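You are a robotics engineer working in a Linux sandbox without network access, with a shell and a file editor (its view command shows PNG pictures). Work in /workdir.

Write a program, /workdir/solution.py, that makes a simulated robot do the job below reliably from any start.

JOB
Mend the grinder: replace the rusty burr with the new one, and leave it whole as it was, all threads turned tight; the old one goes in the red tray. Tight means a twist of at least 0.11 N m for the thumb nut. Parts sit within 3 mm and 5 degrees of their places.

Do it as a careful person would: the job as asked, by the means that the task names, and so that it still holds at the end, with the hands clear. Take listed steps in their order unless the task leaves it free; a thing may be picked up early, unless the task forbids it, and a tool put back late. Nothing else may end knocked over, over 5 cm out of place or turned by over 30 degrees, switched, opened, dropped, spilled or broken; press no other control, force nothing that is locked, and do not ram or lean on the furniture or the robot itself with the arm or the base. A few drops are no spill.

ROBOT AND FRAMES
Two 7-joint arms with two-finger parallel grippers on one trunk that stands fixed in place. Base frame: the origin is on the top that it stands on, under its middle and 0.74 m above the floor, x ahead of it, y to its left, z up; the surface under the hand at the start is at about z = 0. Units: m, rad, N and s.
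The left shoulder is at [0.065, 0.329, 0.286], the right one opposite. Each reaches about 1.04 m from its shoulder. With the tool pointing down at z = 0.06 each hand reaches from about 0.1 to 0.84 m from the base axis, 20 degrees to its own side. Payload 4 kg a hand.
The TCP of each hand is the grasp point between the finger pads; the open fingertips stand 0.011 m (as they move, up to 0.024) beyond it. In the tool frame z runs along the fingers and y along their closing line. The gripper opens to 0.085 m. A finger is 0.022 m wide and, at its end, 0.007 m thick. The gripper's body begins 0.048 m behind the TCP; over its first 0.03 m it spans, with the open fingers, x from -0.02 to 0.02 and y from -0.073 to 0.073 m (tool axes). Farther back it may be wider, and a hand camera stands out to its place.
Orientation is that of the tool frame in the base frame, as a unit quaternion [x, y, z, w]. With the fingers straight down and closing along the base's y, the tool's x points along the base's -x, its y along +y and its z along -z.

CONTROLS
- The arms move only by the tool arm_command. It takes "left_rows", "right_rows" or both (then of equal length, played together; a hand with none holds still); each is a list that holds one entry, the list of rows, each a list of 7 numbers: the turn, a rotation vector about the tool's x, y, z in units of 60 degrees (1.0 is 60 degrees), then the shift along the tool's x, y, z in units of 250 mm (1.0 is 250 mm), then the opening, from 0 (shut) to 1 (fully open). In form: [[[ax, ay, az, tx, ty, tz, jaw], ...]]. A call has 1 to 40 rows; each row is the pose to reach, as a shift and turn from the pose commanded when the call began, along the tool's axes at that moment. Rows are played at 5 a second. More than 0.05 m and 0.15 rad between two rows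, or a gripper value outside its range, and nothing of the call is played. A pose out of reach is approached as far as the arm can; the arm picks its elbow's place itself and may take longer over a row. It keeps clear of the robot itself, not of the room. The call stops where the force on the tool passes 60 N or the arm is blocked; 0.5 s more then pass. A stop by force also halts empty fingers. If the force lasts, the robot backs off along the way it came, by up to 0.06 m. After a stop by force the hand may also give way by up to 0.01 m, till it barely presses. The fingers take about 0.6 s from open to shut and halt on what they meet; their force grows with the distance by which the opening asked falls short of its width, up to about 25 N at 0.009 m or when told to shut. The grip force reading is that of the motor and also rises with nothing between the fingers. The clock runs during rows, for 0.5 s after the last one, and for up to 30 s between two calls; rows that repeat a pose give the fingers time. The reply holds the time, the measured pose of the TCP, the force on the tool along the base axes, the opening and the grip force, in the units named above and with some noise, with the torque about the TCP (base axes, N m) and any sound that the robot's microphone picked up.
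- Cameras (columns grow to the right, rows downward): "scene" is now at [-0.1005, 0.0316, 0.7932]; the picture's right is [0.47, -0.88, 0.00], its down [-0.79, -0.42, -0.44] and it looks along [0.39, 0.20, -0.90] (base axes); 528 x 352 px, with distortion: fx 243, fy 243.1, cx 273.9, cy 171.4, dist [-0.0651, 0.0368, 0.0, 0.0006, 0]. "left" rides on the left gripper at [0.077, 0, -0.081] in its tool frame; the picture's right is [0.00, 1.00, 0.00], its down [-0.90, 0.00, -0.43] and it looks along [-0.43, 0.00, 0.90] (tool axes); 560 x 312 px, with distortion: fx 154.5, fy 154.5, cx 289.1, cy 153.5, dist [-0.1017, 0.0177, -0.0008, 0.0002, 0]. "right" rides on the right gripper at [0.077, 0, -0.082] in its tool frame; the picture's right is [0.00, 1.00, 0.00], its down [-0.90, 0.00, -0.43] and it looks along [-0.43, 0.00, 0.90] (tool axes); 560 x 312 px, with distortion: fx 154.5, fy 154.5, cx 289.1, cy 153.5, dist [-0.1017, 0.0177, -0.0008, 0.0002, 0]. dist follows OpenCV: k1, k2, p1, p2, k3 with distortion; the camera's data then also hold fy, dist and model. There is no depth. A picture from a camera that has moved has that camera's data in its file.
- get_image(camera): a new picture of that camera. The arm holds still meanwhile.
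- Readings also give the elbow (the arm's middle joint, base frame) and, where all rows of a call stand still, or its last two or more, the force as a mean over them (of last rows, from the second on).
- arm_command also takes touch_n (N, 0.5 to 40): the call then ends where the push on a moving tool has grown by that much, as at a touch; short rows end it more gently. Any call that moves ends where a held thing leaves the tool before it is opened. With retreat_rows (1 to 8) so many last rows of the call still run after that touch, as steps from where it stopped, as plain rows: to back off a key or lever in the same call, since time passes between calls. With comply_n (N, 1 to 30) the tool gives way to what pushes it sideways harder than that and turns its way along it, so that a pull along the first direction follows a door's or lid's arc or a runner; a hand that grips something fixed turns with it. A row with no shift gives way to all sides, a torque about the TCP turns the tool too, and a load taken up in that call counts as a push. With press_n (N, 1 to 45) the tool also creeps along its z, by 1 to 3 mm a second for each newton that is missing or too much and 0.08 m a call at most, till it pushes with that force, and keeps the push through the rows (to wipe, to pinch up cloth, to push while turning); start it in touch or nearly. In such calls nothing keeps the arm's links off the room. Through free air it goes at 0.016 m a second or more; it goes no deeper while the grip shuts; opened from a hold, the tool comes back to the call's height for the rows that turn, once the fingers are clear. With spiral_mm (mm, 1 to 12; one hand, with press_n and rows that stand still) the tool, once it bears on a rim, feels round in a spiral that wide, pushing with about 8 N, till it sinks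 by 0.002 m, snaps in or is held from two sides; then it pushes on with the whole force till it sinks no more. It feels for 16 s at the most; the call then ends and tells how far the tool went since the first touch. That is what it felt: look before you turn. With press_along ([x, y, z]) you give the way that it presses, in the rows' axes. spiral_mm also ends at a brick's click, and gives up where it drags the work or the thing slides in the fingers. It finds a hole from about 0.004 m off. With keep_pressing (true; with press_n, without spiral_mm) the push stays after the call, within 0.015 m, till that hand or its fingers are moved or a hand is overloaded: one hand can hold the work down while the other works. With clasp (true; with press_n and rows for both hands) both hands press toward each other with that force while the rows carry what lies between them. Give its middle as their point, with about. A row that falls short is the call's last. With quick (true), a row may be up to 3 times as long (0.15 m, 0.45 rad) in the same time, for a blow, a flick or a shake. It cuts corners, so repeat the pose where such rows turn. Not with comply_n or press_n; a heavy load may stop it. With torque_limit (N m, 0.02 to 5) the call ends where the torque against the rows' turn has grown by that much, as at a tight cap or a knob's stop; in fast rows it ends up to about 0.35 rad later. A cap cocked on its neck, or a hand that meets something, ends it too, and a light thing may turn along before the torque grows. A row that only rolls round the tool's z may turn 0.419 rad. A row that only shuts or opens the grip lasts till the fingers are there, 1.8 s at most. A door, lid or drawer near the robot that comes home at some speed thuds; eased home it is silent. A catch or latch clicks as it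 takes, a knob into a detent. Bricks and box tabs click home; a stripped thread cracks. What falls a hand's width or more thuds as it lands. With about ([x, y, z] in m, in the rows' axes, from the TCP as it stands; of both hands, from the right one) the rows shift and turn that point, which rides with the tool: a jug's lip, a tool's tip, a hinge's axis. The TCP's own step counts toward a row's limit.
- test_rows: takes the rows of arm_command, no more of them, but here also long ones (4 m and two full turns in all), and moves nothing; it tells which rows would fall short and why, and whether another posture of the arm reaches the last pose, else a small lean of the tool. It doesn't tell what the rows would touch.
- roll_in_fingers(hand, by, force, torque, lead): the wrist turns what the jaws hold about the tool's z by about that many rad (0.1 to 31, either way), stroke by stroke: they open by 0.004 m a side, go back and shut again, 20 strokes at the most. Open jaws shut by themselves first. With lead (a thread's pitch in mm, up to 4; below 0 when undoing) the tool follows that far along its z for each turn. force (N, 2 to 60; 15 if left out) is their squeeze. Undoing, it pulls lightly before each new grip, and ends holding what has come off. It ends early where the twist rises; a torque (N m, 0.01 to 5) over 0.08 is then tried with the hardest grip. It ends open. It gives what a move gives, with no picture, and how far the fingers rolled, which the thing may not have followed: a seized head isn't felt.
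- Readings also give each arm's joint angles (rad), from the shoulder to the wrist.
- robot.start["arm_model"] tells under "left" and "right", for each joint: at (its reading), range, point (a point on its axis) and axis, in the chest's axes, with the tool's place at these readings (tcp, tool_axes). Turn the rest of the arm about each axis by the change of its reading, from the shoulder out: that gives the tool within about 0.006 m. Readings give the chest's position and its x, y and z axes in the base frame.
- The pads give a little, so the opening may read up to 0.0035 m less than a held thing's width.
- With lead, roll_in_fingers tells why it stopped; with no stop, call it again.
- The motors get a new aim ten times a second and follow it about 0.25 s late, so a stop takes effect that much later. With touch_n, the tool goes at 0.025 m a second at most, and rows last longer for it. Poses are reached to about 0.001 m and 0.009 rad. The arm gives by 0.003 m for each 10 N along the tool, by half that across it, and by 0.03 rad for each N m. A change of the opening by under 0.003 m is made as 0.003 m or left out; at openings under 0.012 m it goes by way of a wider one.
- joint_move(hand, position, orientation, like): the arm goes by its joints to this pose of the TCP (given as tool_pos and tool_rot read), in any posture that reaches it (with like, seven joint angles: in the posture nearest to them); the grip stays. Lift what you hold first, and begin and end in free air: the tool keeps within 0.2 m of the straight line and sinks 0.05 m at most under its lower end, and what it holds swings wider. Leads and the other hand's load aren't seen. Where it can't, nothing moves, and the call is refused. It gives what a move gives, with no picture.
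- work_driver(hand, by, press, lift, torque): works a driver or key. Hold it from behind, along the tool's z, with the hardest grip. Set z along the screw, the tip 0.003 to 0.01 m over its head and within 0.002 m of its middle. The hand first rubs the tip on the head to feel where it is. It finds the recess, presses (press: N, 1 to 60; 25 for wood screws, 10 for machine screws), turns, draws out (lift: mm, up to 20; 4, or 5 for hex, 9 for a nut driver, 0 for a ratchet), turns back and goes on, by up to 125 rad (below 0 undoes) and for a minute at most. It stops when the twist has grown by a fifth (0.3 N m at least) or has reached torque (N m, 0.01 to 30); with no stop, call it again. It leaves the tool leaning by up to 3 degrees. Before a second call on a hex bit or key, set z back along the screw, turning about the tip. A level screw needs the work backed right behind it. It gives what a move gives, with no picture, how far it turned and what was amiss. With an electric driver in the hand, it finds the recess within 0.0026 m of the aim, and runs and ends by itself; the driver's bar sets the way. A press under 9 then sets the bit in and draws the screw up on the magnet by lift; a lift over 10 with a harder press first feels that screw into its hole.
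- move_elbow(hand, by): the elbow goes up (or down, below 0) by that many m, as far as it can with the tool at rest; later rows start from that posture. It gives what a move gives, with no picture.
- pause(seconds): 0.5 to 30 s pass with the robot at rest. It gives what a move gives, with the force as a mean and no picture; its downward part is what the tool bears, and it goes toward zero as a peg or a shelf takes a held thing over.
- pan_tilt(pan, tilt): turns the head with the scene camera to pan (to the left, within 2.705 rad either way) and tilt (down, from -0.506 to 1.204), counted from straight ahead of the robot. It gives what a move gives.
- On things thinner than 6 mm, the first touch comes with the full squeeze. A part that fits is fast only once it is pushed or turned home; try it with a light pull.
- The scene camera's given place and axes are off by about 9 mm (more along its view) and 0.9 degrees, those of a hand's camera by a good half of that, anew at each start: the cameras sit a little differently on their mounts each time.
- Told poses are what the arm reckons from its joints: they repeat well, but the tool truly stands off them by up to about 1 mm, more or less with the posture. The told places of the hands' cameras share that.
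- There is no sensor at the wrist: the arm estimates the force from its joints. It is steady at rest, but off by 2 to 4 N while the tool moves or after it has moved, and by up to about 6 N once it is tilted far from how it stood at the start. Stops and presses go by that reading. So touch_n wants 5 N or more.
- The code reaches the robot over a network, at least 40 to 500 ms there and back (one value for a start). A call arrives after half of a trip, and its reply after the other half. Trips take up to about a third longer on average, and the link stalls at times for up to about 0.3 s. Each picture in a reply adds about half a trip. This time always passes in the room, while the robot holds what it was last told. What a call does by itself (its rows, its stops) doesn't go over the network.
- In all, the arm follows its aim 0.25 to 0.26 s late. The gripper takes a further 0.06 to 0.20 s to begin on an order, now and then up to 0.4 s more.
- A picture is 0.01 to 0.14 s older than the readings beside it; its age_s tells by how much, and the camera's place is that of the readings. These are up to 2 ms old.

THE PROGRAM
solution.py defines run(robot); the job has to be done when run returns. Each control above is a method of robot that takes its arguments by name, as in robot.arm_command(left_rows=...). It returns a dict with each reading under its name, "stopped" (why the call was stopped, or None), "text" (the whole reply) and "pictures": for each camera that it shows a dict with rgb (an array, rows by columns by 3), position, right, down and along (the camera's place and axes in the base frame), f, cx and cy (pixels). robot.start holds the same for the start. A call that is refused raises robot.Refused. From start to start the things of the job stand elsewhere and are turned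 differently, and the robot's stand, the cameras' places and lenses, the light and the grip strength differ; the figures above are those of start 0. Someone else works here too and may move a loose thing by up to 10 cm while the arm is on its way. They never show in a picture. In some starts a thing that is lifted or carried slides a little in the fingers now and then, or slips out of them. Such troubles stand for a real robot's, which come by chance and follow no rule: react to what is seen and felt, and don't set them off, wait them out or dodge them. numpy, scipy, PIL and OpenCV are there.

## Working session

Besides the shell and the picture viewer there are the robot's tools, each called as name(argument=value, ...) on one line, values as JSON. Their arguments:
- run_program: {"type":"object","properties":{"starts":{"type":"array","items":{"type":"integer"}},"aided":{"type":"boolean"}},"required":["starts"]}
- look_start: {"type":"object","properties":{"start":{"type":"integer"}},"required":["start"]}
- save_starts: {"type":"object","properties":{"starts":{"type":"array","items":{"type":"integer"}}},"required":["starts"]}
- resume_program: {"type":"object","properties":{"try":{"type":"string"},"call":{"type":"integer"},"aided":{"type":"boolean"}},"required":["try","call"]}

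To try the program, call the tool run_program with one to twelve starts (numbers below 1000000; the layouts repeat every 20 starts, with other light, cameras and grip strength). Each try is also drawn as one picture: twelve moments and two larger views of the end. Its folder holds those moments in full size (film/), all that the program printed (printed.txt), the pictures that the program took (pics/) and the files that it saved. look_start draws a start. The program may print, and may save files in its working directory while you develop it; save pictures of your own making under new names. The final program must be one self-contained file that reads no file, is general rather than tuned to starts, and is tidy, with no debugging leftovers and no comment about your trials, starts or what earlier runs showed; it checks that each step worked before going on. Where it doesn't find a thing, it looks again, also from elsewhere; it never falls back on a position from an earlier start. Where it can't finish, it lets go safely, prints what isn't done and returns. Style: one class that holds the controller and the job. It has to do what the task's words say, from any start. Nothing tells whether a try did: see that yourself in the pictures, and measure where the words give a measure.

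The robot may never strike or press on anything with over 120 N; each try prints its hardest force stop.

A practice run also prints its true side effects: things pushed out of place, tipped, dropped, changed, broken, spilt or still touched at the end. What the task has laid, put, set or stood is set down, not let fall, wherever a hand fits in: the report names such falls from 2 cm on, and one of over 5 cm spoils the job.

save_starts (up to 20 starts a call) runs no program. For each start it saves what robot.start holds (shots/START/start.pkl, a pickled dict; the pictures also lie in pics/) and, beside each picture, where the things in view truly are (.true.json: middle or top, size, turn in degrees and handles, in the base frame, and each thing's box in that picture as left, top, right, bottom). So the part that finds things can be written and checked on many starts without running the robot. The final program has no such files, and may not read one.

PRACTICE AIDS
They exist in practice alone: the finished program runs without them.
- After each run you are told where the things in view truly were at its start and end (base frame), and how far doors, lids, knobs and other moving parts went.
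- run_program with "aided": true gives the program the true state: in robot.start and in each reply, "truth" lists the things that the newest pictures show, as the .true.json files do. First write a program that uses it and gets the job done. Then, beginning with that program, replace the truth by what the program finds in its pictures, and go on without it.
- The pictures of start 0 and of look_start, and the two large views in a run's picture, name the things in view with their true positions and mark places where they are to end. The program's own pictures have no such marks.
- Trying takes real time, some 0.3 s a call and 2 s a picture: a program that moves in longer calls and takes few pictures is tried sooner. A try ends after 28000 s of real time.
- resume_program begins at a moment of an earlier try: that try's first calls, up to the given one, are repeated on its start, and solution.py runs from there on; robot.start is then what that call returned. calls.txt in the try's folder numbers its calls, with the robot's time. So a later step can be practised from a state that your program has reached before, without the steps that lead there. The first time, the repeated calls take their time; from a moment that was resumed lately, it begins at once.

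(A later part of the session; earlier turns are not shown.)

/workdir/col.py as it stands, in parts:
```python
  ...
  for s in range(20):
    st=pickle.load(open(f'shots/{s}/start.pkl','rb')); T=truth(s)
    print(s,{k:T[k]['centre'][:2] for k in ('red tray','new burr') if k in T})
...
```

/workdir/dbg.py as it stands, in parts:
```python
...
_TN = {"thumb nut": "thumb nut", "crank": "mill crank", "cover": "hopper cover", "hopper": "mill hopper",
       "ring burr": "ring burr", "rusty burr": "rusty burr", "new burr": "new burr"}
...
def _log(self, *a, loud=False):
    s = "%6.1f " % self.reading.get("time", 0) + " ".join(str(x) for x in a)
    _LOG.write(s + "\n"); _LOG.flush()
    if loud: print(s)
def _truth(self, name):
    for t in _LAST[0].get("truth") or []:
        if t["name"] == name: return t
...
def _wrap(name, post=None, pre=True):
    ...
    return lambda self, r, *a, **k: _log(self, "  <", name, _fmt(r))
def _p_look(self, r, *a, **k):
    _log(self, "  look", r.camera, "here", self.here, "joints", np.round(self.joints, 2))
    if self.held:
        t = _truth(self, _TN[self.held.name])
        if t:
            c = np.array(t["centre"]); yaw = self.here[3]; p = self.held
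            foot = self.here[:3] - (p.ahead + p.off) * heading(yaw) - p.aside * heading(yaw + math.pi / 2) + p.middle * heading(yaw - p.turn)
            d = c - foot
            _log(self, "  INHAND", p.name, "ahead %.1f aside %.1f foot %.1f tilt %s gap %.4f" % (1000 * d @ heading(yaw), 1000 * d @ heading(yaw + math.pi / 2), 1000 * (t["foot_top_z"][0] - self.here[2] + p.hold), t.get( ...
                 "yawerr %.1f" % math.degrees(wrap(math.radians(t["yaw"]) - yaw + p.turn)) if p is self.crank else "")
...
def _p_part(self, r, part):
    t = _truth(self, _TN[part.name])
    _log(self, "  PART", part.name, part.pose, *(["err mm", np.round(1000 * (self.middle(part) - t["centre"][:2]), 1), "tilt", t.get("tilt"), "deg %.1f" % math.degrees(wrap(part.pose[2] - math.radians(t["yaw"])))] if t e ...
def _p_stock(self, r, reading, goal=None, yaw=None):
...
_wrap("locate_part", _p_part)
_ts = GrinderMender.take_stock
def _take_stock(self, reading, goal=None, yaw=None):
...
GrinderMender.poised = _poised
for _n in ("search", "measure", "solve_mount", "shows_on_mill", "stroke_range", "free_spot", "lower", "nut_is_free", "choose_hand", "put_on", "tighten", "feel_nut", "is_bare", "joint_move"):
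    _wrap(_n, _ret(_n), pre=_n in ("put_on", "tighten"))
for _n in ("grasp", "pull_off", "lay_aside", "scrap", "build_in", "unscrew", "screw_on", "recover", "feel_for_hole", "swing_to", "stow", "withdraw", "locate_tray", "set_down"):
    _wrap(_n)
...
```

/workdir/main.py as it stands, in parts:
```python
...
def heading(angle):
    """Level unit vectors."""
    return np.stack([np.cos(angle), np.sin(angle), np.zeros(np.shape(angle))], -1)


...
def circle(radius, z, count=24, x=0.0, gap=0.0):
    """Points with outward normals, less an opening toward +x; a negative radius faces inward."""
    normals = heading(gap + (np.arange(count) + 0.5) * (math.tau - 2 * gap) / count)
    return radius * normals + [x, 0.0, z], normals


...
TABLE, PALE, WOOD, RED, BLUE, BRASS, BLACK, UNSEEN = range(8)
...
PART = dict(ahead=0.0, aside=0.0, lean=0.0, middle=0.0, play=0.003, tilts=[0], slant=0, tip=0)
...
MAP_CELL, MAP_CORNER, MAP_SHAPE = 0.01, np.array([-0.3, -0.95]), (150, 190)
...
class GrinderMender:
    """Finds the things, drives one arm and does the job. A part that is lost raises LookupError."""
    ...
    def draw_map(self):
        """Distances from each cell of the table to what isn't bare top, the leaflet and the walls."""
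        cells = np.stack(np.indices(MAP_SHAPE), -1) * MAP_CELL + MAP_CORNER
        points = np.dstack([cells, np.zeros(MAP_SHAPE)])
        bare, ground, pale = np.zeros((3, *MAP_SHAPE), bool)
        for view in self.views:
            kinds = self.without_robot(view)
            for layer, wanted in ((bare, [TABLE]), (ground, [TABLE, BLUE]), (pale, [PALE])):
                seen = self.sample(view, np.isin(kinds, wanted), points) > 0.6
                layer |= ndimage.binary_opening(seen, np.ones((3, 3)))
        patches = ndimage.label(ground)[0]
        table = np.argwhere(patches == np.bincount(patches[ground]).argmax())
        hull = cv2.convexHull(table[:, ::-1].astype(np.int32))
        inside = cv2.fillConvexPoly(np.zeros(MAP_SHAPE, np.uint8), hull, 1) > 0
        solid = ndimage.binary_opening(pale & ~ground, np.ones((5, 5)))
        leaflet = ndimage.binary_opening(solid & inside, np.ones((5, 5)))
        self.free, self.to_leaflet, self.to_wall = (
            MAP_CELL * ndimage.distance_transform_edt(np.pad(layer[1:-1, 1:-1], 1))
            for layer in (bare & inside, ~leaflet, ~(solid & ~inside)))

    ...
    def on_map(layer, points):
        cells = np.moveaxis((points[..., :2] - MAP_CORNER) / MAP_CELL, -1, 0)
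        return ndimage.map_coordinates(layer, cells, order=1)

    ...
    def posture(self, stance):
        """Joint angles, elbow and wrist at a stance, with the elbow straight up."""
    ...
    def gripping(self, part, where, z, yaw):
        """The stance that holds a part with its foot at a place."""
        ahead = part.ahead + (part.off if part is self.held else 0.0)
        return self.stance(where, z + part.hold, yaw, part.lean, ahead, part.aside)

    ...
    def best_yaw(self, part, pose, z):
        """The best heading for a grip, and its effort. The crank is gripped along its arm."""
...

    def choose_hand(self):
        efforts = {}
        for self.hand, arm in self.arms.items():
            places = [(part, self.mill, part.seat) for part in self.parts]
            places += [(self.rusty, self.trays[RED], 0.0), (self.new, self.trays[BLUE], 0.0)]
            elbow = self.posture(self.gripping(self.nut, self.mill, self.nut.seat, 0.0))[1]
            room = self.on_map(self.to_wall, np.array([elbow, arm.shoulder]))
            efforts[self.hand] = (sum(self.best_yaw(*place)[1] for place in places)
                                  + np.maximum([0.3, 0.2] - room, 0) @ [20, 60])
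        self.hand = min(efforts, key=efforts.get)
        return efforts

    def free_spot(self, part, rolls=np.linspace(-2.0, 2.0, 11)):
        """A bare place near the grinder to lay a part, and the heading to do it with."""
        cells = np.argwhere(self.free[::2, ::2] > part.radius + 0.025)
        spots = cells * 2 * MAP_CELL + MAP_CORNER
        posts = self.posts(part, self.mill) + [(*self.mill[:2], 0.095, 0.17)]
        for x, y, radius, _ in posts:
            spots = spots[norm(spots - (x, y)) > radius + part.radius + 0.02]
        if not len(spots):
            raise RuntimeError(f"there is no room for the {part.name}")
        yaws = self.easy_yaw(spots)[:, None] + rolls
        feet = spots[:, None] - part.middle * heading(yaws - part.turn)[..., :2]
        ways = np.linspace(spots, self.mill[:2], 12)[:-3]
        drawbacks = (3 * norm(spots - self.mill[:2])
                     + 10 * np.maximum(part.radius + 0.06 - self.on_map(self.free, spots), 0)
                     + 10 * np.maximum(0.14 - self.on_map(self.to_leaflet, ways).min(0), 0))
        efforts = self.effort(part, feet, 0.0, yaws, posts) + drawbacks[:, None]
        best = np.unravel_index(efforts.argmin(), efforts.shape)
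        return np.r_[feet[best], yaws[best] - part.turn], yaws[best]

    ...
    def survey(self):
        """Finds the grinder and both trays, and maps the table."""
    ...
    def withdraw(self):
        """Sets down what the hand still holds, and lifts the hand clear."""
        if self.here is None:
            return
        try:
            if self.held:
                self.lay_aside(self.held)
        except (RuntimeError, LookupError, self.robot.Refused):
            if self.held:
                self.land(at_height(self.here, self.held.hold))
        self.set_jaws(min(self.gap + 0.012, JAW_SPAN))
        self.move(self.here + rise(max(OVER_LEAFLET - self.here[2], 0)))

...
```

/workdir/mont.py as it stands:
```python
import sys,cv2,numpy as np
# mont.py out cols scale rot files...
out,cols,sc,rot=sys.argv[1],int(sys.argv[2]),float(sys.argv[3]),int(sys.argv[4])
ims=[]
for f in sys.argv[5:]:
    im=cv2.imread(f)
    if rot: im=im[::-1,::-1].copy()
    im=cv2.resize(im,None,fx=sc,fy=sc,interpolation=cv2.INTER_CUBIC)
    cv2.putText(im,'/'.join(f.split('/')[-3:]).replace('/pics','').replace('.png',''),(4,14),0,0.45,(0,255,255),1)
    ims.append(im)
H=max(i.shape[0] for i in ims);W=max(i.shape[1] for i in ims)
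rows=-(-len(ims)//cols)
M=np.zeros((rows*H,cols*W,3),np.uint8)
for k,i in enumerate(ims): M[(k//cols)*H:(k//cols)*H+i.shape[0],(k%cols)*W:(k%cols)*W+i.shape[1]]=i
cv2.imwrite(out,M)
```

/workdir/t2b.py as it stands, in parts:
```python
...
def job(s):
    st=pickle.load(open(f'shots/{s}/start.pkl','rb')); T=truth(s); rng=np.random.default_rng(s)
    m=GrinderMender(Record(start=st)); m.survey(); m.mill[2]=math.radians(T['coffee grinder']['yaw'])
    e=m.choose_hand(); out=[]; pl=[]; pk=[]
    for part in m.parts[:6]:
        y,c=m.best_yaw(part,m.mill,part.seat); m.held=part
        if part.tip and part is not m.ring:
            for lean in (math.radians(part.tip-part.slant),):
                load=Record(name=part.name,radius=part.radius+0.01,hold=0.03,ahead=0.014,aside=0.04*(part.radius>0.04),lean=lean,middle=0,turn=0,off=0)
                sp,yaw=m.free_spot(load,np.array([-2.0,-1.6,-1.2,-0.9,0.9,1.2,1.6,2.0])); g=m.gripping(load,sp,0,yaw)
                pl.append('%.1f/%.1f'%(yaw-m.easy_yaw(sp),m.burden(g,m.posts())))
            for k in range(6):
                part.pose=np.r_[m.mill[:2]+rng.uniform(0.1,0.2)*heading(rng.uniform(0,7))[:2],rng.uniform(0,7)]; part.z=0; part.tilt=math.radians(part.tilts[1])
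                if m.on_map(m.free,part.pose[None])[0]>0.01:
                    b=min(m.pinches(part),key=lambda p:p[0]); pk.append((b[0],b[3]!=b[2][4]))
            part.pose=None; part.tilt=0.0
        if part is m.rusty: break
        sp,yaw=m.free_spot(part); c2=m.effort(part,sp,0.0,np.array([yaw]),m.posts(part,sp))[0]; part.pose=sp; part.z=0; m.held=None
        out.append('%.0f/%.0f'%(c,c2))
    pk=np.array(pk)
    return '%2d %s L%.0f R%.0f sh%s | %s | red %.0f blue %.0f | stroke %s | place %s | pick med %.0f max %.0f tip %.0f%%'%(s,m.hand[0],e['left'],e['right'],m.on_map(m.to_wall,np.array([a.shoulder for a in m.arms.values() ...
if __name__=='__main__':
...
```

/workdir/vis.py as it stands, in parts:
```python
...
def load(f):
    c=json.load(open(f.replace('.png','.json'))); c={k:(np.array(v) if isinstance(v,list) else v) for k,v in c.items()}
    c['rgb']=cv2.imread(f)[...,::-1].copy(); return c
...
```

```bash
cd /workdir; cat > t12.py <<'E'
import pickle,sys
from main import *
from col import truth
from PIL import Image
ims=[]
for s in map(int,sys.argv[1:]):
    st=pickle.load(open(f'shots/{s}/start.pkl','rb'))
    m=GrinderMender(Record(start=st)); m.survey()
    im=np.zeros((*MAP_SHAPE,3),np.uint8); im[m.free>0]=(0,120,0); im[m.to_wall==0]=(230,230,230); im[m.to_leaflet==0]=(230,200,0)
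    im=cv2.resize(im,None,fx=2,fy=2,interpolation=cv2.INTER_NEAREST)
    def P(p): c=(np.array(p[:2])-MAP_CORNER)/MAP_CELL*2; return int(c[1]),int(c[0])
    for a in m.arms.values(): cv2.circle(im,P(a.shoulder),10,(255,0,255),1)
    cv2.circle(im,P(m.mill),12,(255,120,0),2)
    cv2.circle(im,P(m.trays[RED]),12,(255,0,0),2);cv2.circle(im,P(m.trays[BLUE]),12,(0,100,255),2)
    im=np.ascontiguousarray(im[::-1,::-1]); cv2.putText(im,str(s),(5,20),0,0.7,(255,255,0),2)
    ims.append(im)
rows=[np.hstack(ims[i:i+4]) for i in range(0,len(ims),4)]
Image.fromarray(np.vstack(rows)).save('/tmp/maps.png')
E
python t12.py 0 1 2 3 6 8 9 11 14 16 17 18; python mont.py /tmp/a.png 2 1.2 0 shots/17/pics/000_scene.png shots/3/pics/000_scene.png shots/0/pics/000_scene.png shots/1/pics/000_scene.png 2>&1 | tail -1; ls shots/17 shots/17/pics
```

```text
shots/17:
pics
start.pkl

shots/17/pics:
000_left.json
000_left.png
000_left.true.json
000_right.json
000_right.png
000_right.true.json
000_scene.json
000_scene.png
000_scene.true.json
```

View /tmp/maps.png

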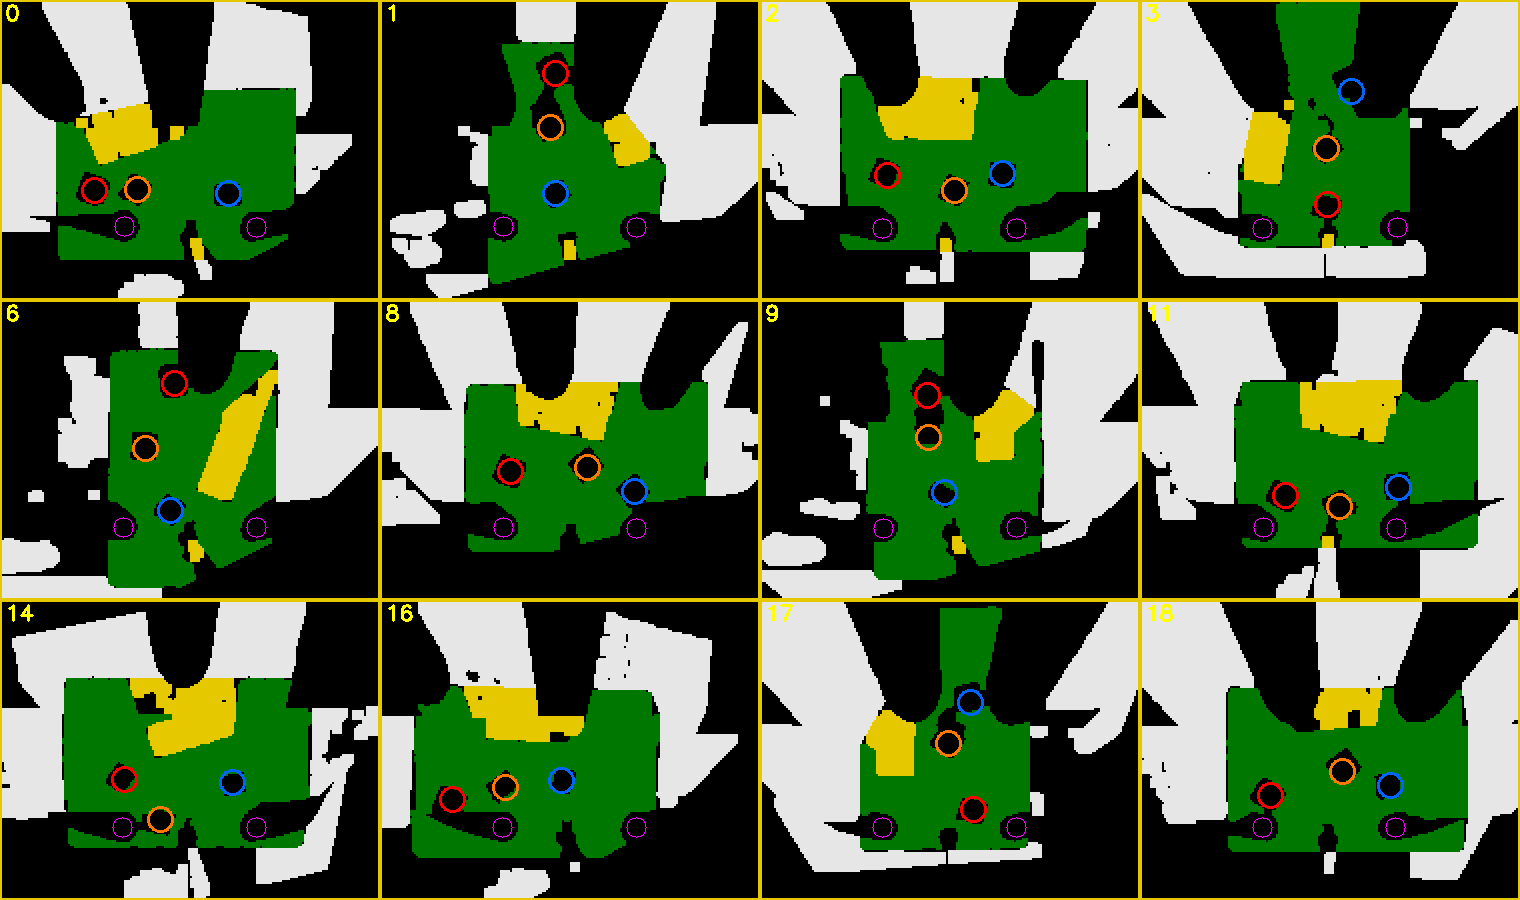

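View /tmp/a.png

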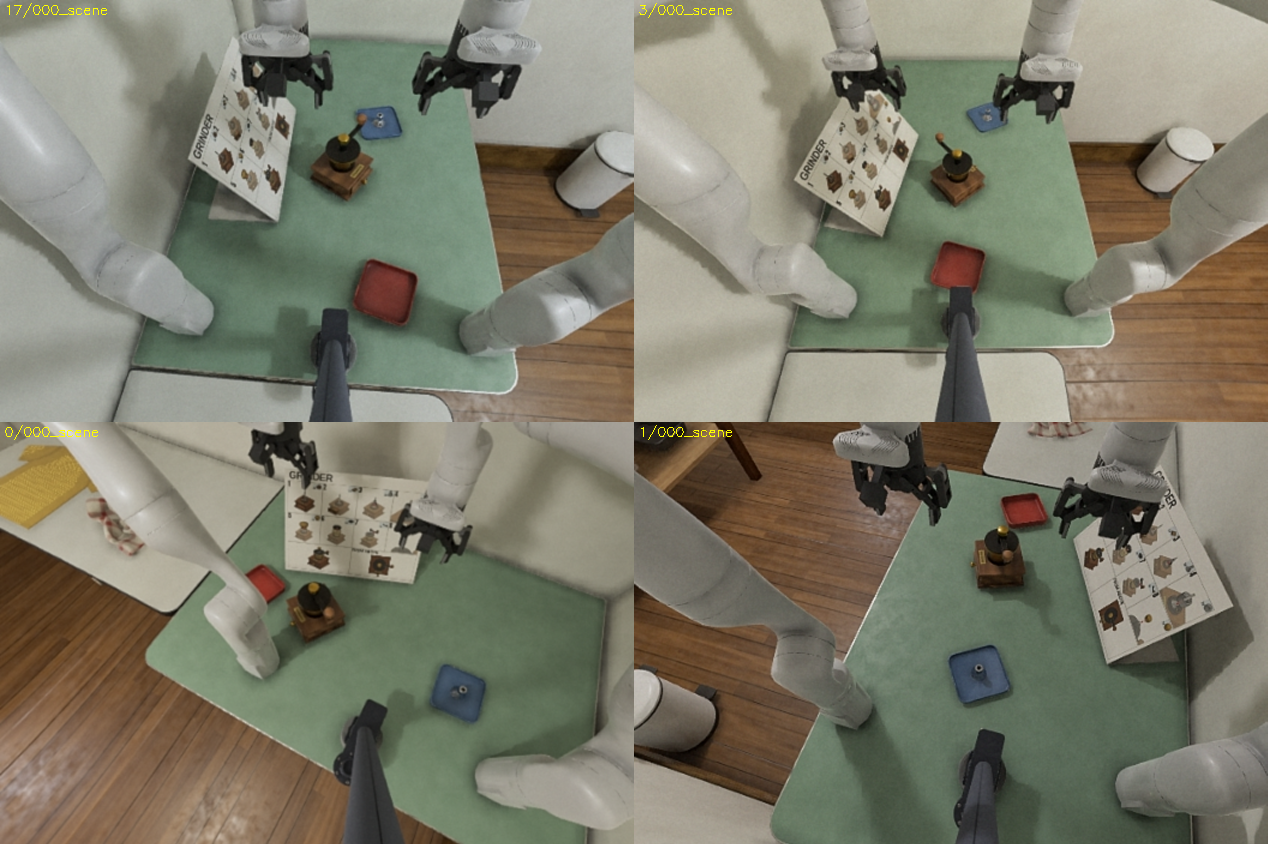

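```bash
cd /workdir; python - <<'E'
s=open('main.py').read()
a='''            room = self.on_map(self.to_wall, np.array([elbow, arm.shoulder]))
            efforts[self.hand] = (sum(self.best_yaw(*place)[1] for place in places)
                                  + np.maximum([0.3, 0.2] - room, 0) @ [20, 60])
'''
b='''            room = np.r_[self.on_map(self.to_wall, elbow[None]), self.on_map(self.to_leaflet, arm.shoulder[None])]
            efforts[self.hand] = (sum(self.best_yaw(*place)[1] for place in places)
                                  + np.maximum([0.3, 0.34] - room, 0) @ [20, 100])
'''
assert a in s; s=s.replace(a,b)
a='''        solid = ndimage.binary_opening(pale & ~ground, np.ones((5, 5)))
'''
b='''        mast = (cells[..., 0] < 0.1) & (np.abs(cells[..., 1]) < 0.09)
        solid = ndimage.binary_opening(pale & ~ground & ~mast, np.ones((5, 5)))
'''
assert a in s; s=s.replace(a,b)
open('main.py','w').write(s)
E
sed -i 's/m.on_map(m.to_wall,np.array(\[a.shoulder/m.on_map(m.to_leaflet,np.array([a.shoulder/' t2b.py; python t2b.py | cut -c1-125
```

```text
 0 r L17 R4 sh[0.32 0.36] | 0/0 0/0 0/0 0/0 0/0 | red 1 blue 3 | stroke [-2.  2.] | place 1.2/0.5 1.6/0.4 1.2/0.0 1.6/0.4 | p
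 1 l L3 R20 sh[0.37 0.31] | 0/0 0/0 0/0 0/0 0/0 | red 0 blue 1 | stroke [-2.  2.] | place 1.2/0.1 1.2/0.1 0.9/0.0 -1.2/0.1 | 
 2 r L2 R2 sh[0.36 0.36] | 0/0 0/0 0/0 0/0 0/0 | red 0 blue 1 | stroke [-2.  2.] | place 1.6/0.3 1.6/0.1 0.9/0.0 -1.2/0.1 | p
 3 r L13 R1 sh[0.22 0.36] | 0/0 0/0 0/0 0/0 0/0 | red 0 blue 0 | stroke [-2.  2.] | place 1.2/0.1 1.6/0.6 -0.9/0.3 -0.9/0.6 |
 4 r L6 R5 sh[0.36 0.36] | 0/0 0/0 0/0 0/0 0/0 | red 0 blue 2 | stroke [-2.  2.] | place 0.9/0.1 -0.9/0.0 1.2/0.0 0.9/0.1 | p
 5 l L4 R5 sh[0.36 0.36] | 0/0 0/0 0/0 0/0 0/0 | red 3 blue 0 | stroke [-2.  2.] | place -1.6/0.4 -1.6/0.7 1.2/0.0 0.9/1.3 | 
 6 l L5 R40 sh[0.36 0.19] | 0/0 0/0 0/0 0/0 0/0 | red 0 blue 2 | stroke [-2.  2.] | place 1.2/0.0 1.2/0.3 0.9/0.1 -1.2/1.1 | 
 7 l L4 R13 sh[0.36 0.27] | 0/0 0/0 0/0 0/0 0/0 | red 0 blue 1 | stroke [-2.  2.] | place 1.6/1.4 1.6/1.3 -1.2/0.1 -1.6/0.9 |
 8 l L2 R5 sh[0.36 0.36] | 0/0 0/0 0/0 0/0 0/0 | red 1 blue 0 | stroke [-2.  2.] | place 0.9/0.0 0.9/0.0 0.9/0.0 0.9/1.3 | pi
 9 r L3 R0 sh[0.36 0.34] | 0/0 0/0 0/0 0/0 0/0 | red 0 blue 0 | stroke [-2.  2.] | place -0.9/0.0 1.6/0.1 -0.9/0.0 1.2/0.6 | 
10 l L2 R2 sh[0.36 0.36] | 0/0 0/0 0/0 0/0 0/0 | red 2 blue 0 | stroke [-2.  2.] | place 0.9/0.2 -0.9/0.5 1.2/0.0 -0.9/1.7 | 
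11 r L5 R5 sh[0.36 0.36] | 0/0 0/0 0/0 0/0 0/0 | red 0 blue 3 | stroke [-2.  2.] | place 0.9/0.0 -0.9/0.0 0.9/0.0 -0.9/0.0 | 
12 r L5 R3 sh[0.36 0.37] | 0/0 0/0 0/0 0/0 0/0 | red 0 blue 3 | stroke [-2.  2.] | place 0.9/0.1 0.9/0.0 1.6/0.1 -0.9/0.0 | p
13 l L3 R4 sh[0.35 0.36] | 0/0 0/0 0/0 0/0 0/0 | red 3 blue 0 | stroke [-2.  2.] | place -0.9/0.1 0.9/0.0 -0.9/0.2 0.9/0.5 | 
14 r L23 R4 sh[0.36 0.36] | 0/0 1/0 0/0 0/0 0/0 | red 0 blue 2 | stroke [-2.  2.] | place -0.9/0.2 -0.9/0.1 -0.9/0.2 -0.9/0.6
15 l L6 R8 sh[0.36 0.31] | 0/0 0/0 0/0 0/0 0/0 | red 4 blue 0 | stroke [-2.  2.] | place -1.6/0.4 1.6/0.2 1.2/0.0 1.2/0.6 | p
16 l L15 R130 sh[0.36 0.36] | 0/0 2/0 3/0 0/0 2/0 | red 1 blue 0 | stroke [-2.  2.] | place -1.2/0.1 -1.2/0.0 0.9/0.0 -1.2/0.
17 r L9 R4 sh[0.26 0.36] | 0/0 0/0 0/0 0/0 0/0 | red 2 blue 0 | stroke [-2.  2.] | place 1.6/0.9 1.2/0.6 0.9/0.0 1.2/1.3 | pi
18 r L6 R3 sh[0.36 0.36] | 0/0 0/0 0/0 0/0 0/0 | red 0 blue 3 | stroke [-2.  2.] | place -0.9/0.1 0.9/0.0 0.9/0.0 0.9/0.8 | p
19 l L3 R8 sh[0.36 0.26] | 0/0 0/0 0/0 0/0 0/0 | red 0 blue 1 | stroke [-2.  2.] | place 1.2/0.0 1.2/0.2 1.2/0.0 -1.2/1.3 | p
```

```bash
cd /workdir; python - <<'E'
s=open('main.py').read()
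a=s[s.index('    def choose_hand(self):'):s.index('    def free_spot(self')]
b='''    def choose_hand(self):
        """Takes the hand that gets at everything best and has room from the walls and the leaflet."""
        efforts = {}
        for self.hand, arm in self.arms.items():
            places = [(part, self.mill, part.seat) for part in self.parts]
            places += [(self.rusty, self.trays[RED], 0.0), (self.new, self.trays[BLUE], 0.0)]
            elbow = self.posture(self.gripping(self.nut, self.mill, self.nut.seat, 0.0))[1]
            room = np.r_[self.on_map(self.to_wall, elbow[None]),
                         self.on_map(self.to_leaflet, arm.shoulder[None] + 0.15 * heading(0.0))]
            efforts[self.hand] = (sum(self.best_yaw(*place)[1] for place in places)
                                  + np.maximum(0.3 - room, 0) @ [20, 50])
        self.hand = min(efforts, key=efforts.get)
        return efforts

'''
s=s.replace(a,b)
open('main.py','w').write(s)
E
python t2b.py | cut -c1-16 | tr '\n' '|'
```

```text
 0 r L21 R4 sh[0| 1 l L3 R24 sh[0| 2 r L3 R2 sh[0.| 3 r L13 R1 sh[0| 4 r L6 R6 sh[0.| 5 l L4 R8 sh[0.| 6 l L5 R34 sh[0| 7 l L4 R14 sh[0| 8 l L2 R5 sh[0.| 9 l L3 R6 sh[0.|10 l L2 R2 sh[0.|11 l L5 R5 sh[0.|12 r L5 R3 sh[0.|13 r L8 R4 sh[0.|14 r L25 R4 sh[0|15 l L6 R12 sh[0|16 l L16 R130 sh|17 r L11 R4 sh[0|18 r L6 R3 sh[0.|19 l L3 R10 sh[0|
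```

```bash
cd /workdir; python - <<'E'
s=open('dbg.py').read()
s=s.replace('''    if self.held:
        t = _truth(self, _TN[self.held.name])
        if t:''','''    if self.held:
        t = _truth(self, _TN[self.held.name])
        if t and not hasattr(self.held, "tilt"):
            _log(self, "  LOAD", t["centre"], t.get("tilt"), t["foot_top_z"], "gap %.4f" % self.gap)
        elif t:''')
s=s.replace('''    _log(self, "  PART", part.name, part.pose, *''','''    _log(self, "  PART", part.name, r, part.pose, *''')
s=s.replace('''_ts = GrinderMender.take_stock''','''def _p_ident(self, r, view, part, near, span):
    t = _truth(self, _TN[part.name])
    _log(self, "  IDENT", part.name, "near", np.round(near, 3), " ; ".join("%.2f %s z%.3f t%.0f" % (x.score, np.round(x.pose, 3), x.z, math.degrees(x.tilt)) for x in r[:3]),
         "TRUE", t and (t["centre"], t.get("tilt"), t["yaw"], t["foot_top_z"]))
_wrap("identify", _p_ident, pre=False)
def _p_hunt(self, r, part):
    t = _truth(self, _TN[part.name])
    _log(self, "HUNT", part.name, None if part.pose is None else np.round(part.pose, 3), part.z, "tilt %.0f" % math.degrees(part.tilt), "true", t and (t["centre"], t.get("tilt")), loud=True)
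_wrap("hunt", _p_hunt)
_ts = GrinderMender.take_stock''')
s=s.replace('''"feel_nut", "is_bare", "joint_move"):''','''"feel_nut", "is_bare", "joint_move", "land", "seize", "clearance", "take_upright", "scrap", "build_in", "screw_on"):''')
s=s.replace('''pre=_n in ("put_on", "tighten"))''','''pre=_n in ("put_on", "tighten", "seize", "take_upright", "scrap", "build_in", "screw_on"))''')
s=s.replace('''("grasp", "pull_off", "lay_aside", "scrap", "build_in", "unscrew", "screw_on", "recover",''','''("grasp", "pull_off", "lay_aside", "set_right", "look_down", "unscrew", "recover",''')
s=s.replace('''def _p_look(self, r, *a, **k):
    _log(self, "  look", r.camera,''','''_NPIC = [0]
def _p_look(self, r, *a, **k):
    _NPIC[0] += 1
    _log(self, "  look", _NPIC[0], r.camera,''')
open('dbg.py','w').write(s)
E
cat main.py dbg.py > solution.py; python -c "import solution"; ls runs/021_start17/pics | head -5
```

```text
000_left.json
000_left.png
000_right.json
000_right.png
000_scene.json
```

run_program(starts=[0,8,11,14,16,17,9,12,13,18,19,3], aided=true)

```text
start 0: the program ran to its end; ended at 696 s after 321 calls; force stops 0; side effects: none; picture: runs/022_start0/film.png
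truly, at the start (base frame, m): coffee grinder middle [0.252, 0.264, 0.079], turned -124.0 degrees; grounds drawer middle [0.235, 0.276, 0.031], turned -124.0 degrees; new burr middle [0.223, -0.188, 0.022], turned 2.0 degrees; mill hopper middle [0.252, 0.264, 0.097], turned -124.0 degrees; hopper cover middle [0.252, 0.264, 0.125], turned -124.0 degrees; mill crank middle [0.228, 0.229, 0.153], turned -124.0 degrees; thumb nut middle [0.252, 0.264, 0.157], turned -124.0 degrees; scrap tray top [0.259, 0.473, 0.004], turned -109.0 degrees; mill leaflet middle [0.526, 0.274, 0.133], turned -71.0 degrees; red tray middle [0.259, 0.473, 0.013], turned -109.0 degrees; spares tray middle [0.223, -0.188, 0.006], turned -88.0 degrees
truly, at the end (base frame, m): coffee grinder middle [0.252, 0.265, 0.079], turned -124.0 degrees; grounds drawer middle [0.235, 0.276, 0.031], turned -124.0 degrees; new burr middle [0.252, 0.266, 0.08], turned -4.0 degrees; mill hopper middle [0.253, 0.266, 0.097], turned -150.0 degrees; hopper cover middle [0.252, 0.265, 0.124], turned -112.0 degrees; mill crank middle [0.227, 0.23, 0.153], turned -126.0 degrees; thumb nut middle [0.252, 0.265, 0.157], turned -36.0 degrees; rusty burr middle [0.26, 0.469, 0.022], turned -150.0 degrees; scrap tray top [0.259, 0.473, 0.004], turned -109.0 degrees; mill leaflet middle [0.526, 0.274, 0.133], turned -71.0 degrees; red tray middle [0.259, 0.473, 0.013], turned -109.0 degrees
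The grinder is mended.
 696.1 end; cpu 37 right

start 8: the program ran to its end; ended at 502 s after 205 calls; force stops 0; side effects: none; picture: runs/022_start8/film.png
truly, at the start (base frame, m): coffee grinder middle [0.373, -0.087, 0.079], turned -144.0 degrees; grounds drawer middle [0.361, -0.07, 0.031], turned -144.0 degrees; new burr middle [0.247, -0.315, 0.022], turned 36.0 degrees; mill hopper middle [0.373, -0.087, 0.097], turned -144.0 degrees; hopper cover middle [0.373, -0.087, 0.125], turned -144.0 degrees; mill crank middle [0.339, -0.112, 0.153], turned -144.0 degrees; thumb nut middle [0.373, -0.087, 0.157], turned -144.0 degrees; scrap tray top [0.344, 0.286, 0.004], turned -112.0 degrees; mill leaflet middle [0.624, 0.019, 0.133], turned -102.0 degrees; spares tray middle [0.247, -0.315, 0.006], turned -54.0 degrees; red tray middle [0.344, 0.286, 0.013], turned -112.0 degrees
truly, at the end (base frame, m): coffee grinder middle [0.371, -0.085, 0.079], turned -137.0 degrees; grounds drawer middle [0.357, -0.07, 0.031], turned -137.0 degrees; new burr middle [0.247, -0.315, 0.022], turned 36.0 degrees; mill hopper middle [0.37, -0.085, 0.097], turned -138.0 degrees; hopper cover middle [0.37, -0.085, 0.125], turned -138.0 degrees; mill crank middle [0.338, -0.115, 0.149], turned -137.0 degrees; thumb nut middle [0.557, -0.311, 0.01], turned 14.0 degrees; mill leaflet middle [0.624, 0.019, 0.133], turned -102.0 degrees; spares tray middle [0.247, -0.315, 0.006], turned -54.0 degrees
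the thumb nut isn't between the fingers; looking for it
 270.2 HUNT thumb nut [0.51  0.021 5.079] 0.0 tilt 90 true ([0.501, 0.017, 0.014], 90)
 311.6 HUNT thumb nut [0.383 0.1   2.88 ] 0.0 tilt 90 true ([0.385, 0.109, 0.014], 90)
the thumb nut has left the fingers; looking for it
 341.1 HUNT thumb nut [0.399 0.163 0.   ] 0.0 tilt 180 true ([0.399, 0.161, 0.01], 180)
 386.3 HUNT thumb nut [ 0.532 -0.289  1.518] 0.0 tilt 90 true ([0.539, -0.291, 0.013], 90)
 432.5 HUNT thumb nut [0.403 0.122 6.074] 0.0 tilt 90 true ([0.401, 0.111, 0.013], 90)
 485.7 HUNT thumb nut [ 0.559 -0.31   0.   ] 0.0 tilt 0 true ([0.557, -0.311, 0.01], 0)
Stopped: the left hand can't get to [ 0.51 -0.25  0.1 ]. Not done: take off the thumb nut; take off the crank; take off the cover; take off the hopper; take off the ring burr; put the rusty burr in the red tray; put in the new burr; put back the ring burr; put back the hopper; put back the cover; put back the crank; screw the thumb nut tight.
 501.7 end; cpu 29 left

start 11: the program ran to its end; ended at 631 s after 316 calls; force stops 0; side effects: none; picture: runs/022_start11/film.png
truly, at the start (base frame, m): coffee grinder middle [0.161, -0.037, 0.079], turned -64.0 degrees; grounds drawer middle [0.143, -0.046, 0.031], turned -64.0 degrees; new burr middle [0.259, -0.334, 0.022], turned 4.0 degrees; mill hopper middle [0.161, -0.037, 0.097], turned -64.0 degrees; hopper cover middle [0.161, -0.037, 0.125], turned -64.0 degrees; mill crank middle [0.18, -0.075, 0.153], turned -64.0 degrees; thumb nut middle [0.161, -0.037, 0.157], turned -64.0 degrees; scrap tray top [0.213, 0.236, 0.004], turned -117.0 degrees; mill leaflet middle [0.604, -0.079, 0.133], turned -102.0 degrees; spares tray middle [0.259, -0.334, 0.006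], turned -86.0 degrees
truly, at the end (base frame, m): coffee grinder middle [0.162, -0.036, 0.079], turned -65.0 degrees; grounds drawer middle [0.144, -0.044, 0.031], turned -65.0 degrees; hopper cover middle [0.163, -0.035, 0.124], turned -104.0 degrees; mill crank middle [0.18, -0.074, 0.153], turned -66.0 degrees; thumb nut middle [0.162, -0.036, 0.157], turned 26.0 degrees; rusty burr middle [0.214, 0.236, 0.022], turned -70.0 degrees; scrap tray top [0.213, 0.236, 0.004], turned -117.0 degrees; red tray middle [0.213, 0.236, 0.013], turned -117.0 degrees; spares tray middle [0.259, -0.334, 0.006], turned -86.0 degrees
The grinder is mended.
 630.7 end; cpu 36 left

start 14: the program ran to its end; ended at 748 s after 386 calls; force stops 0; side effects: none; picture: runs/022_start14/film.png
truly, at the start (base frame, m): coffee grinder middle [0.088, 0.143, 0.079], turned -101.0 degrees; grounds drawer middle [0.068, 0.147, 0.031], turned -101.0 degrees; new burr middle [0.276, -0.219, 0.022], turned 10.0 degrees; mill hopper middle [0.088, 0.143, 0.097], turned -101.0 degrees; hopper cover middle [0.088, 0.143, 0.125], turned -101.0 degrees; mill crank middle [0.079, 0.101, 0.153], turned -101.0 degrees; thumb nut middle [0.088, 0.143, 0.157], turned -101.0 degrees; scrap tray top [0.308, 0.339, 0.004], turned -123.0 degrees; mill leaflet middle [0.537, -0.002, 0.133], turned -73.0 degrees; red tray middle [0.308, 0.339, 0.013], turned -123.0 degrees
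truly, at the end (base frame, m): coffee grinder middle [0.087, 0.143, 0.079], turned -101.0 degrees; grounds drawer middle [0.068, 0.147, 0.031], turned -101.0 degrees; new burr middle [0.087, 0.143, 0.08], turned 33.0 degrees; mill hopper middle [0.087, 0.142, 0.097], turned -146.0 degrees; hopper cover middle [0.087, 0.143, 0.124], turned -35.0 degrees; mill crank middle [0.079, 0.101, 0.153], turned -102.0 degrees; thumb nut middle [0.087, 0.143, 0.157], turned 60.0 degrees; rusty burr middle [0.308, 0.336, 0.022], turned -129.0 degrees; scrap tray top [0.308, 0.339, 0.004], turned -123.0 degrees; red tray middle [0.308, 0.339, 0.013], turned -123.0 degrees
The grinder is mended.
 748.0 end; cpu 39 right

start 16: the program ran to its end; ended at 853 s after 437 calls; force stops 0; side effects: none; picture: runs/022_start16/film.png
truly, at the start (base frame, m): coffee grinder middle [0.266, 0.324, 0.079], turned -143.0 degrees; grounds drawer middle [0.254, 0.341, 0.031], turned -143.0 degrees; new burr middle [0.292, 0.023, 0.022], turned -17.0 degrees; mill hopper middle [0.266, 0.324, 0.097], turned -143.0 degrees; hopper cover middle [0.266, 0.324, 0.125], turned -143.0 degrees; mill crank middle [0.232, 0.299, 0.153], turned -143.0 degrees; thumb nut middle [0.266, 0.324, 0.157], turned -143.0 degrees; scrap tray top [0.195, 0.587, 0.004], turned -114.0 degrees; spares tray middle [0.292, 0.023, 0.006], turned -107.0 degrees; mill leaflet middle [0.575, 0.207, 0.133], turned -93.0 degrees
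truly, at the end (base frame, m): coffee grinder middle [0.267, 0.322, 0.079], turned -148.0 degrees; grounds drawer middle [0.257, 0.339, 0.031], turned -148.0 degrees; hopper cover middle [0.267, 0.322, 0.124], turned 167.0 degrees; mill crank middle [0.231, 0.299, 0.153], turned -148.0 degrees; thumb nut middle [0.267, 0.322, 0.157], turned 47.0 degrees; rusty burr middle [0.195, 0.588, 0.022], turned -80.0 degrees; mill leaflet middle [0.575, 0.207, 0.133], turned -93.0 degrees; red tray middle [0.195, 0.587, 0.013], turned -114.0 degrees; spares tray middle [0.292, 0.023, 0.006], turned -107.0 degrees
The grinder is mended.
 853.0 end; cpu 37 left

start 17: the program ran to its end; ended at 834 s after 334 calls; force stops 0; side effects: none; picture: runs/022_start17/film.png
truly, at the start (base frame, m): coffee grinder middle [0.48, 0.006, 0.079], turned -32.0 degrees; grounds drawer middle [0.469, -0.012, 0.031], turned -32.0 degrees; new burr middle [0.692, -0.103, 0.022], turned 103.0 degrees; mill hopper middle [0.48, 0.006, 0.097], turned -32.0 degrees; hopper cover middle [0.48, 0.006, 0.125], turned -32.0 degrees; mill crank middle [0.516, -0.017, 0.153], turned -32.0 degrees; thumb nut middle [0.48, 0.006, 0.157], turned -32.0 degrees; scrap tray top [0.143, -0.116, 0.004], turned -16.0 degrees; mill leaflet middle [0.523, 0.264, 0.133], turned 0.0 degrees
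truly, at the end (base frame, m): coffee grinder middle [0.479, 0.004, 0.079], turned -33.0 degrees; grounds drawer middle [0.468, -0.013, 0.031], turned -33.0 degrees; mill hopper middle [0.479, 0.003, 0.097], turned -88.0 degrees; hopper cover middle [0.479, 0.004, 0.124], turned -66.0 degrees; mill crank middle [0.514, -0.02, 0.153], turned -35.0 degrees; thumb nut middle [0.479, 0.004, 0.157], turned -95.0 degrees; rusty burr middle [0.144, -0.114, 0.022], turned 54.0 degrees; scrap tray top [0.143, -0.116, 0.004], turned -16.0 degrees; mill leaflet middle [0.523, 0.264, 0.133], turned 0.0 degrees; spares tray middle [0.692, -0.103, 0.006], turned 13.0 degrees
 473.8 HUNT ring burr [0.634 0.023 0.   ] 0.0 tilt 0 true ([0.634, 0.022, 0.012], 0)
The grinder is mended.
 833.7 end; cpu 41 right

start 9: the program ran to its end; ended at 707 s after 301 calls; force stops 0; side effects: none; picture: runs/022_start9/film.png
truly, at the start (base frame, m): coffee grinder middle [0.517, 0.111, 0.079], turned -173.0 degrees; grounds drawer middle [0.515, 0.131, 0.031], turned -173.0 degrees; new burr middle [0.214, 0.047, 0.022], turned -120.0 degrees; mill hopper middle [0.517, 0.111, 0.097], turned -173.0 degrees; hopper cover middle [0.517, 0.111, 0.125], turned -173.0 degrees; mill crank middle [0.475, 0.106, 0.153], turned -173.0 degrees; thumb nut middle [0.517, 0.111, 0.157], turned -173.0 degrees; scrap tray top [0.713, 0.121, 0.004], turned 146.0 degrees; mill leaflet middle [0.583, -0.195, 0.133], turned -175.0 degrees; spares tray middle [0.214, 0.047, 0.006], turned 150.0 degrees
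truly, at the end (base frame, m): coffee grinder middle [0.516, 0.11, 0.079], turned -172.0 degrees; mill hopper middle [0.516, 0.11, 0.097], turned 154.0 degrees; hopper cover middle [0.517, 0.11, 0.125], turned -154.0 degrees; mill crank middle [0.008, -0.172, 0.017], turned -174.0 degrees; rusty burr middle [0.71, 0.122, 0.022], turned -157.0 degrees; scrap tray top [0.713, 0.121, 0.004], turned 146.0 degrees; spares tray middle [0.214, 0.047, 0.006], turned 150.0 degrees
Stopped: there is no room for the crank. Not done: put back the crank; screw the thumb nut tight.
 662.2 WARN left hand out of reach, approached as far as the arm can: row 12 (row 12: the arm would meet the robot's body; short by 0.034 m and 0.017 rad)
 665.4 WARN left hand out of reach, approached as far as the arm can: row 1 (row 1: the arm would meet the robot's body; short by 0.012 m and 0.105 rad)
 665.4 WARN left hand out of reach, approached as far as the arm can: row 1 (row 1: the arm would meet the robot's body; short by 0.012 m and 0.105 rad)
 665.4 WARN left hand out of reach, approached as far as the arm can: row 1 (row 1: the arm would meet the robot's body; short by 0.012 m and 0.105 rad)
 667.3 WARN left hand out of reach, approached as far as the arm can: row 1 (row 1: the arm would meet the robot's body; short by 0.013 m and 0.122 rad)
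 687.5 WARN left hand out of reach, approached as far as the arm can: row 4 (row 4: the arm would meet the other arm; short by 0.033 m and 0.0 rad)
 690.8 WARN left hand out of reach, approached as far as the arm can: row 1 (row 1: the arm would meet the other arm; short by 0.014 m and 0.0 rad)
 706.8 end; cpu 47 left

start 12: the program ran to its end; ended at 282 s after 142 calls; force stops 0; side effects: none; picture: runs/022_start12/film.png
truly, at the start (base frame, m): coffee grinder middle [0.372, -0.058, 0.079], turned -101.0 degrees; grounds drawer middle [0.352, -0.054, 0.031], turned -101.0 degrees; new burr middle [0.279, -0.377, 0.022], turned -28.0 degrees; mill hopper middle [0.372, -0.058, 0.097], turned -101.0 degrees; hopper cover middle [0.372, -0.058, 0.125], turned -101.0 degrees; mill crank middle [0.364, -0.1, 0.153], turned -101.0 degrees; thumb nut middle [0.372, -0.058, 0.157], turned -101.0 degrees; scrap tray top [0.228, 0.24, 0.004], turned -80.0 degrees; mill leaflet middle [0.588, -0.181, 0.133], turned -85.0 degrees; red tray middle [0.228, 0.24, 0.013], turned -80.0 degrees; spares tray middle [0.279, -0.377, 0.006], turned -118.0 degrees
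truly, at the end (base frame, m): coffee grinder middle [0.376, -0.059, 0.079], turned -104.0 degrees; grounds drawer middle [0.356, -0.054, 0.031], turned -104.0 degrees; new burr middle [0.279, -0.377, 0.022], turned -28.0 degrees; mill hopper middle [0.376, -0.059, 0.097], turned -104.0 degrees; hopper cover middle [0.375, -0.059, 0.125], turned -104.0 degrees; mill crank middle [0.364, -0.102, 0.149], turned -104.0 degrees; thumb nut middle [0.391, 0.516, 0.014], turned -114.0 degrees; scrap tray top [0.226, 0.24, 0.004], turned -80.0 degrees; red tray middle [0.226, 0.24, 0.013], turned -80.0 degrees
the thumb nut has left the fingers; looking for it
 181.8 HUNT thumb nut [0.332 0.064 0.   ] 0.0 tilt 180 true ([0.332, 0.065, 0.01], 180)
 219.9 HUNT thumb nut [0.386 0.341 3.613] 0.0 tilt 90 true ([0.382, 0.351, 0.014], 90)
the thumb nut has left the fingers; looking for it
 265.9 HUNT thumb nut [0.402 0.516 4.608] 0.0 tilt 90 true ([0.391, 0.516, 0.014], 90)
Stopped: the right hand can't get to [0.35 0.52 0.22]. Not done: take off the thumb nut; take off the crank; take off the cover; take off the hopper; take off the ring burr; put the rusty burr in the red tray; put in the new burr; put back the ring burr; put back the hopper; put back the cover; put back the crank; screw the thumb nut tight.
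 281.5 end; cpu 30 right

start 13: the program ran to its end; ended at 651 s after 324 calls; force stops 0; side effects: none; picture: runs/022_start13/film.png
truly, at the start (base frame, m): coffee grinder middle [0.252, -0.04, 0.079], turned -57.0 degrees; grounds drawer middle [0.235, -0.051, 0.031], turned -57.0 degrees; new burr middle [0.279, -0.286, 0.022], turned 23.0 degrees; mill hopper middle [0.252, -0.04, 0.097], turned -57.0 degrees; hopper cover middle [0.252, -0.04, 0.125], turned -57.0 degrees; mill crank middle [0.275, -0.076, 0.153], turned -57.0 degrees; thumb nut middle [0.252, -0.04, 0.157], turned -57.0 degrees; scrap tray top [0.289, 0.302, 0.004], turned -110.0 degrees; mill leaflet middle [0.5, 0.185, 0.133], turned -94.0 degrees; spares tray middle [0.279, -0.286, 0.006], turned -67.0 degrees; red tray middle [0.289, 0.302, 0.013], turned -110.0 degrees
truly, at the end (base frame, m): coffee grinder middle [0.246, -0.038, 0.079], turned -56.0 degrees; grounds drawer middle [0.229, -0.05, 0.031], turned -56.0 degrees; new burr middle [0.246, -0.038, 0.08], turned 32.0 degrees; mill hopper middle [0.246, -0.038, 0.097], turned -71.0 degrees; hopper cover middle [0.245, -0.038, 0.124], turned -33.0 degrees; mill crank middle [0.27, -0.074, 0.153], turned -57.0 degrees; thumb nut middle [0.246, -0.038, 0.157], turned 144.0 degrees; rusty burr middle [0.288, 0.301, 0.022], turned -63.0 degrees; scrap tray top [0.289, 0.302, 0.004], turned -110.0 degrees; spares tray middle [0.279, -0.286, 0.006], turned -67.0 degrees; mill leaflet middle [0.5, 0.185, 0.133], turned -94.0 degrees
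 401.8 HUNT hopper [ 0.437 -0.338  0.   ] 0.0 tilt 0 true ([0.437, -0.338, 0.023], 0)
The grinder is mended.
 650.5 end; cpu 38 right

start 18: the program ran to its end; ended at 709 s after 332 calls; force stops 0; side effects: none; picture: runs/022_start18/film.png
truly, at the start (base frame, m): coffee grinder middle [0.367, -0.07, 0.079], turned -144.0 degrees; grounds drawer middle [0.355, -0.053, 0.031], turned -144.0 degrees; new burr middle [0.272, -0.293, 0.022], turned 7.0 degrees; mill hopper middle [0.367, -0.07, 0.097], turned -144.0 degrees; hopper cover middle [0.367, -0.069, 0.125], turned -144.0 degrees; mill crank middle [0.332, -0.094, 0.153], turned -144.0 degrees; thumb nut middle [0.367, -0.07, 0.157], turned -144.0 degrees; scrap tray top [0.228, 0.299, 0.004], turned -123.0 degrees; spares tray middle [0.272, -0.293, 0.006], turned -83.0 degrees; mill leaflet middle [0.652, -0.025, 0.133], turned -85.0 degrees; red tray middle [0.228, 0.299, 0.013], turned -123.0 degrees
truly, at the end (base frame, m): coffee grinder middle [0.367, -0.069, 0.079], turned -144.0 degrees; grounds drawer middle [0.355, -0.053, 0.031], turned -144.0 degrees; new burr middle [0.367, -0.069, 0.08], turned 3.0 degrees; mill hopper middle [0.367, -0.069, 0.097], turned -123.0 degrees; hopper cover middle [0.367, -0.069, 0.124], turned -132.0 degrees; mill crank middle [0.332, -0.093, 0.153], turned -146.0 degrees; thumb nut middle [0.367, -0.069, 0.157], turned -67.0 degrees; rusty burr middle [0.229, 0.3, 0.022], turned -120.0 degrees; scrap tray top [0.228, 0.299, 0.004], turned -123.0 degrees; mill leaflet middle [0.652, -0.025, 0.133], turned -85.0 degrees; spares tray middle [0.272, -0.293, 0.006], turned -83.0 degrees
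 499.0 HUNT thumb nut [0.336 0.161 0.   ] 0.0 tilt 0 true ([0.336, 0.16, 0.01], 0)
The grinder is mended.
 708.9 end; cpu 43 right

start 19: the program ran to its end; ended at 763 s after 382 calls; force stops 0; side effects: none; picture: runs/022_start19/film.png
truly, at the start (base frame, m): coffee grinder middle [0.445, 0.155, 0.079], turned -149.0 degrees; grounds drawer middle [0.435, 0.172, 0.031], turned -149.0 degrees; new burr middle [0.145, -0.006, 0.022], turned -105.0 degrees; mill hopper middle [0.445, 0.155, 0.097], turned -149.0 degrees; hopper cover middle [0.445, 0.155, 0.125], turned -149.0 degrees; mill crank middle [0.409, 0.133, 0.153], turned -149.0 degrees; thumb nut middle [0.445, 0.155, 0.157], turned -149.0 degrees; scrap tray top [0.685, 0.061, 0.004], turned -151.0 degrees; mill leaflet middle [0.516, -0.272, 0.133], turned -169.0 degrees; spares tray middle [0.145, -0.006, 0.006], turned 165.0 degrees
truly, at the end (base frame, m): coffee grinder middle [0.444, 0.161, 0.079], turned -149.0 degrees; grounds drawer middle [0.434, 0.179, 0.031], turned -149.0 degrees; mill hopper middle [0.443, 0.162, 0.097], turned 168.0 degrees; hopper cover middle [0.444, 0.161, 0.124], turned -147.0 degrees; mill crank middle [0.407, 0.14, 0.153], turned -151.0 degrees; thumb nut middle [0.444, 0.161, 0.157], turned -43.0 degrees; rusty burr middle [0.701, 0.054, 0.022], turned -160.0 degrees; scrap tray top [0.685, 0.06, 0.004], turned -151.0 degrees; red tray middle [0.685, 0.06, 0.013], turned -151.0 degrees
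the cover has left the fingers; looking for it
The grinder is mended.
 763.3 end; cpu 42 left

start 3: the program ran to its end; ended at 670 s after 314 calls; force stops 0; side effects: none; picture: runs/022_start3/film.png
truly, at the start (base frame, m): coffee grinder middle [0.439, 0.01, 0.079], turned 39.0 degrees; new burr middle [0.755, -0.105, 0.022], turned 116.0 degrees; mill hopper middle [0.439, 0.01, 0.097], turned 39.0 degrees; hopper cover middle [0.439, 0.01, 0.125], turned 39.0 degrees; mill crank middle [0.472, 0.037, 0.153], turned 39.0 degrees; thumb nut middle [0.439, 0.01, 0.157], turned 39.0 degrees; scrap tray top [0.15, 0.006, 0.004], turned -17.0 degrees; mill leaflet middle [0.471, 0.292, 0.133], turned -11.0 degrees; red tray middle [0.15, 0.006, 0.013], turned -17.0 degrees
truly, at the end (base frame, m): coffee grinder middle [0.439, 0.01, 0.079], turned 39.0 degrees; mill hopper middle [0.439, 0.008, 0.097], turned 52.0 degrees; hopper cover middle [0.438, 0.009, 0.124], turned 28.0 degrees; mill crank middle [0.472, 0.036, 0.153], turned 38.0 degrees; thumb nut middle [0.439, 0.01, 0.157], turned 45.0 degrees; rusty burr middle [0.149, 0.007, 0.022], turned -160.0 degrees; scrap tray top [0.15, 0.006, 0.004], turned -17.0 degrees; mill leaflet middle [0.471, 0.292, 0.133], turned -11.0 degrees; red tray middle [0.15, 0.006, 0.013], turned -17.0 degrees; spares tray middle [0.755, -0.105, 0.006], turned 26.0 degrees
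The grinder is mended.
 669.7 end; cpu 46 right
```

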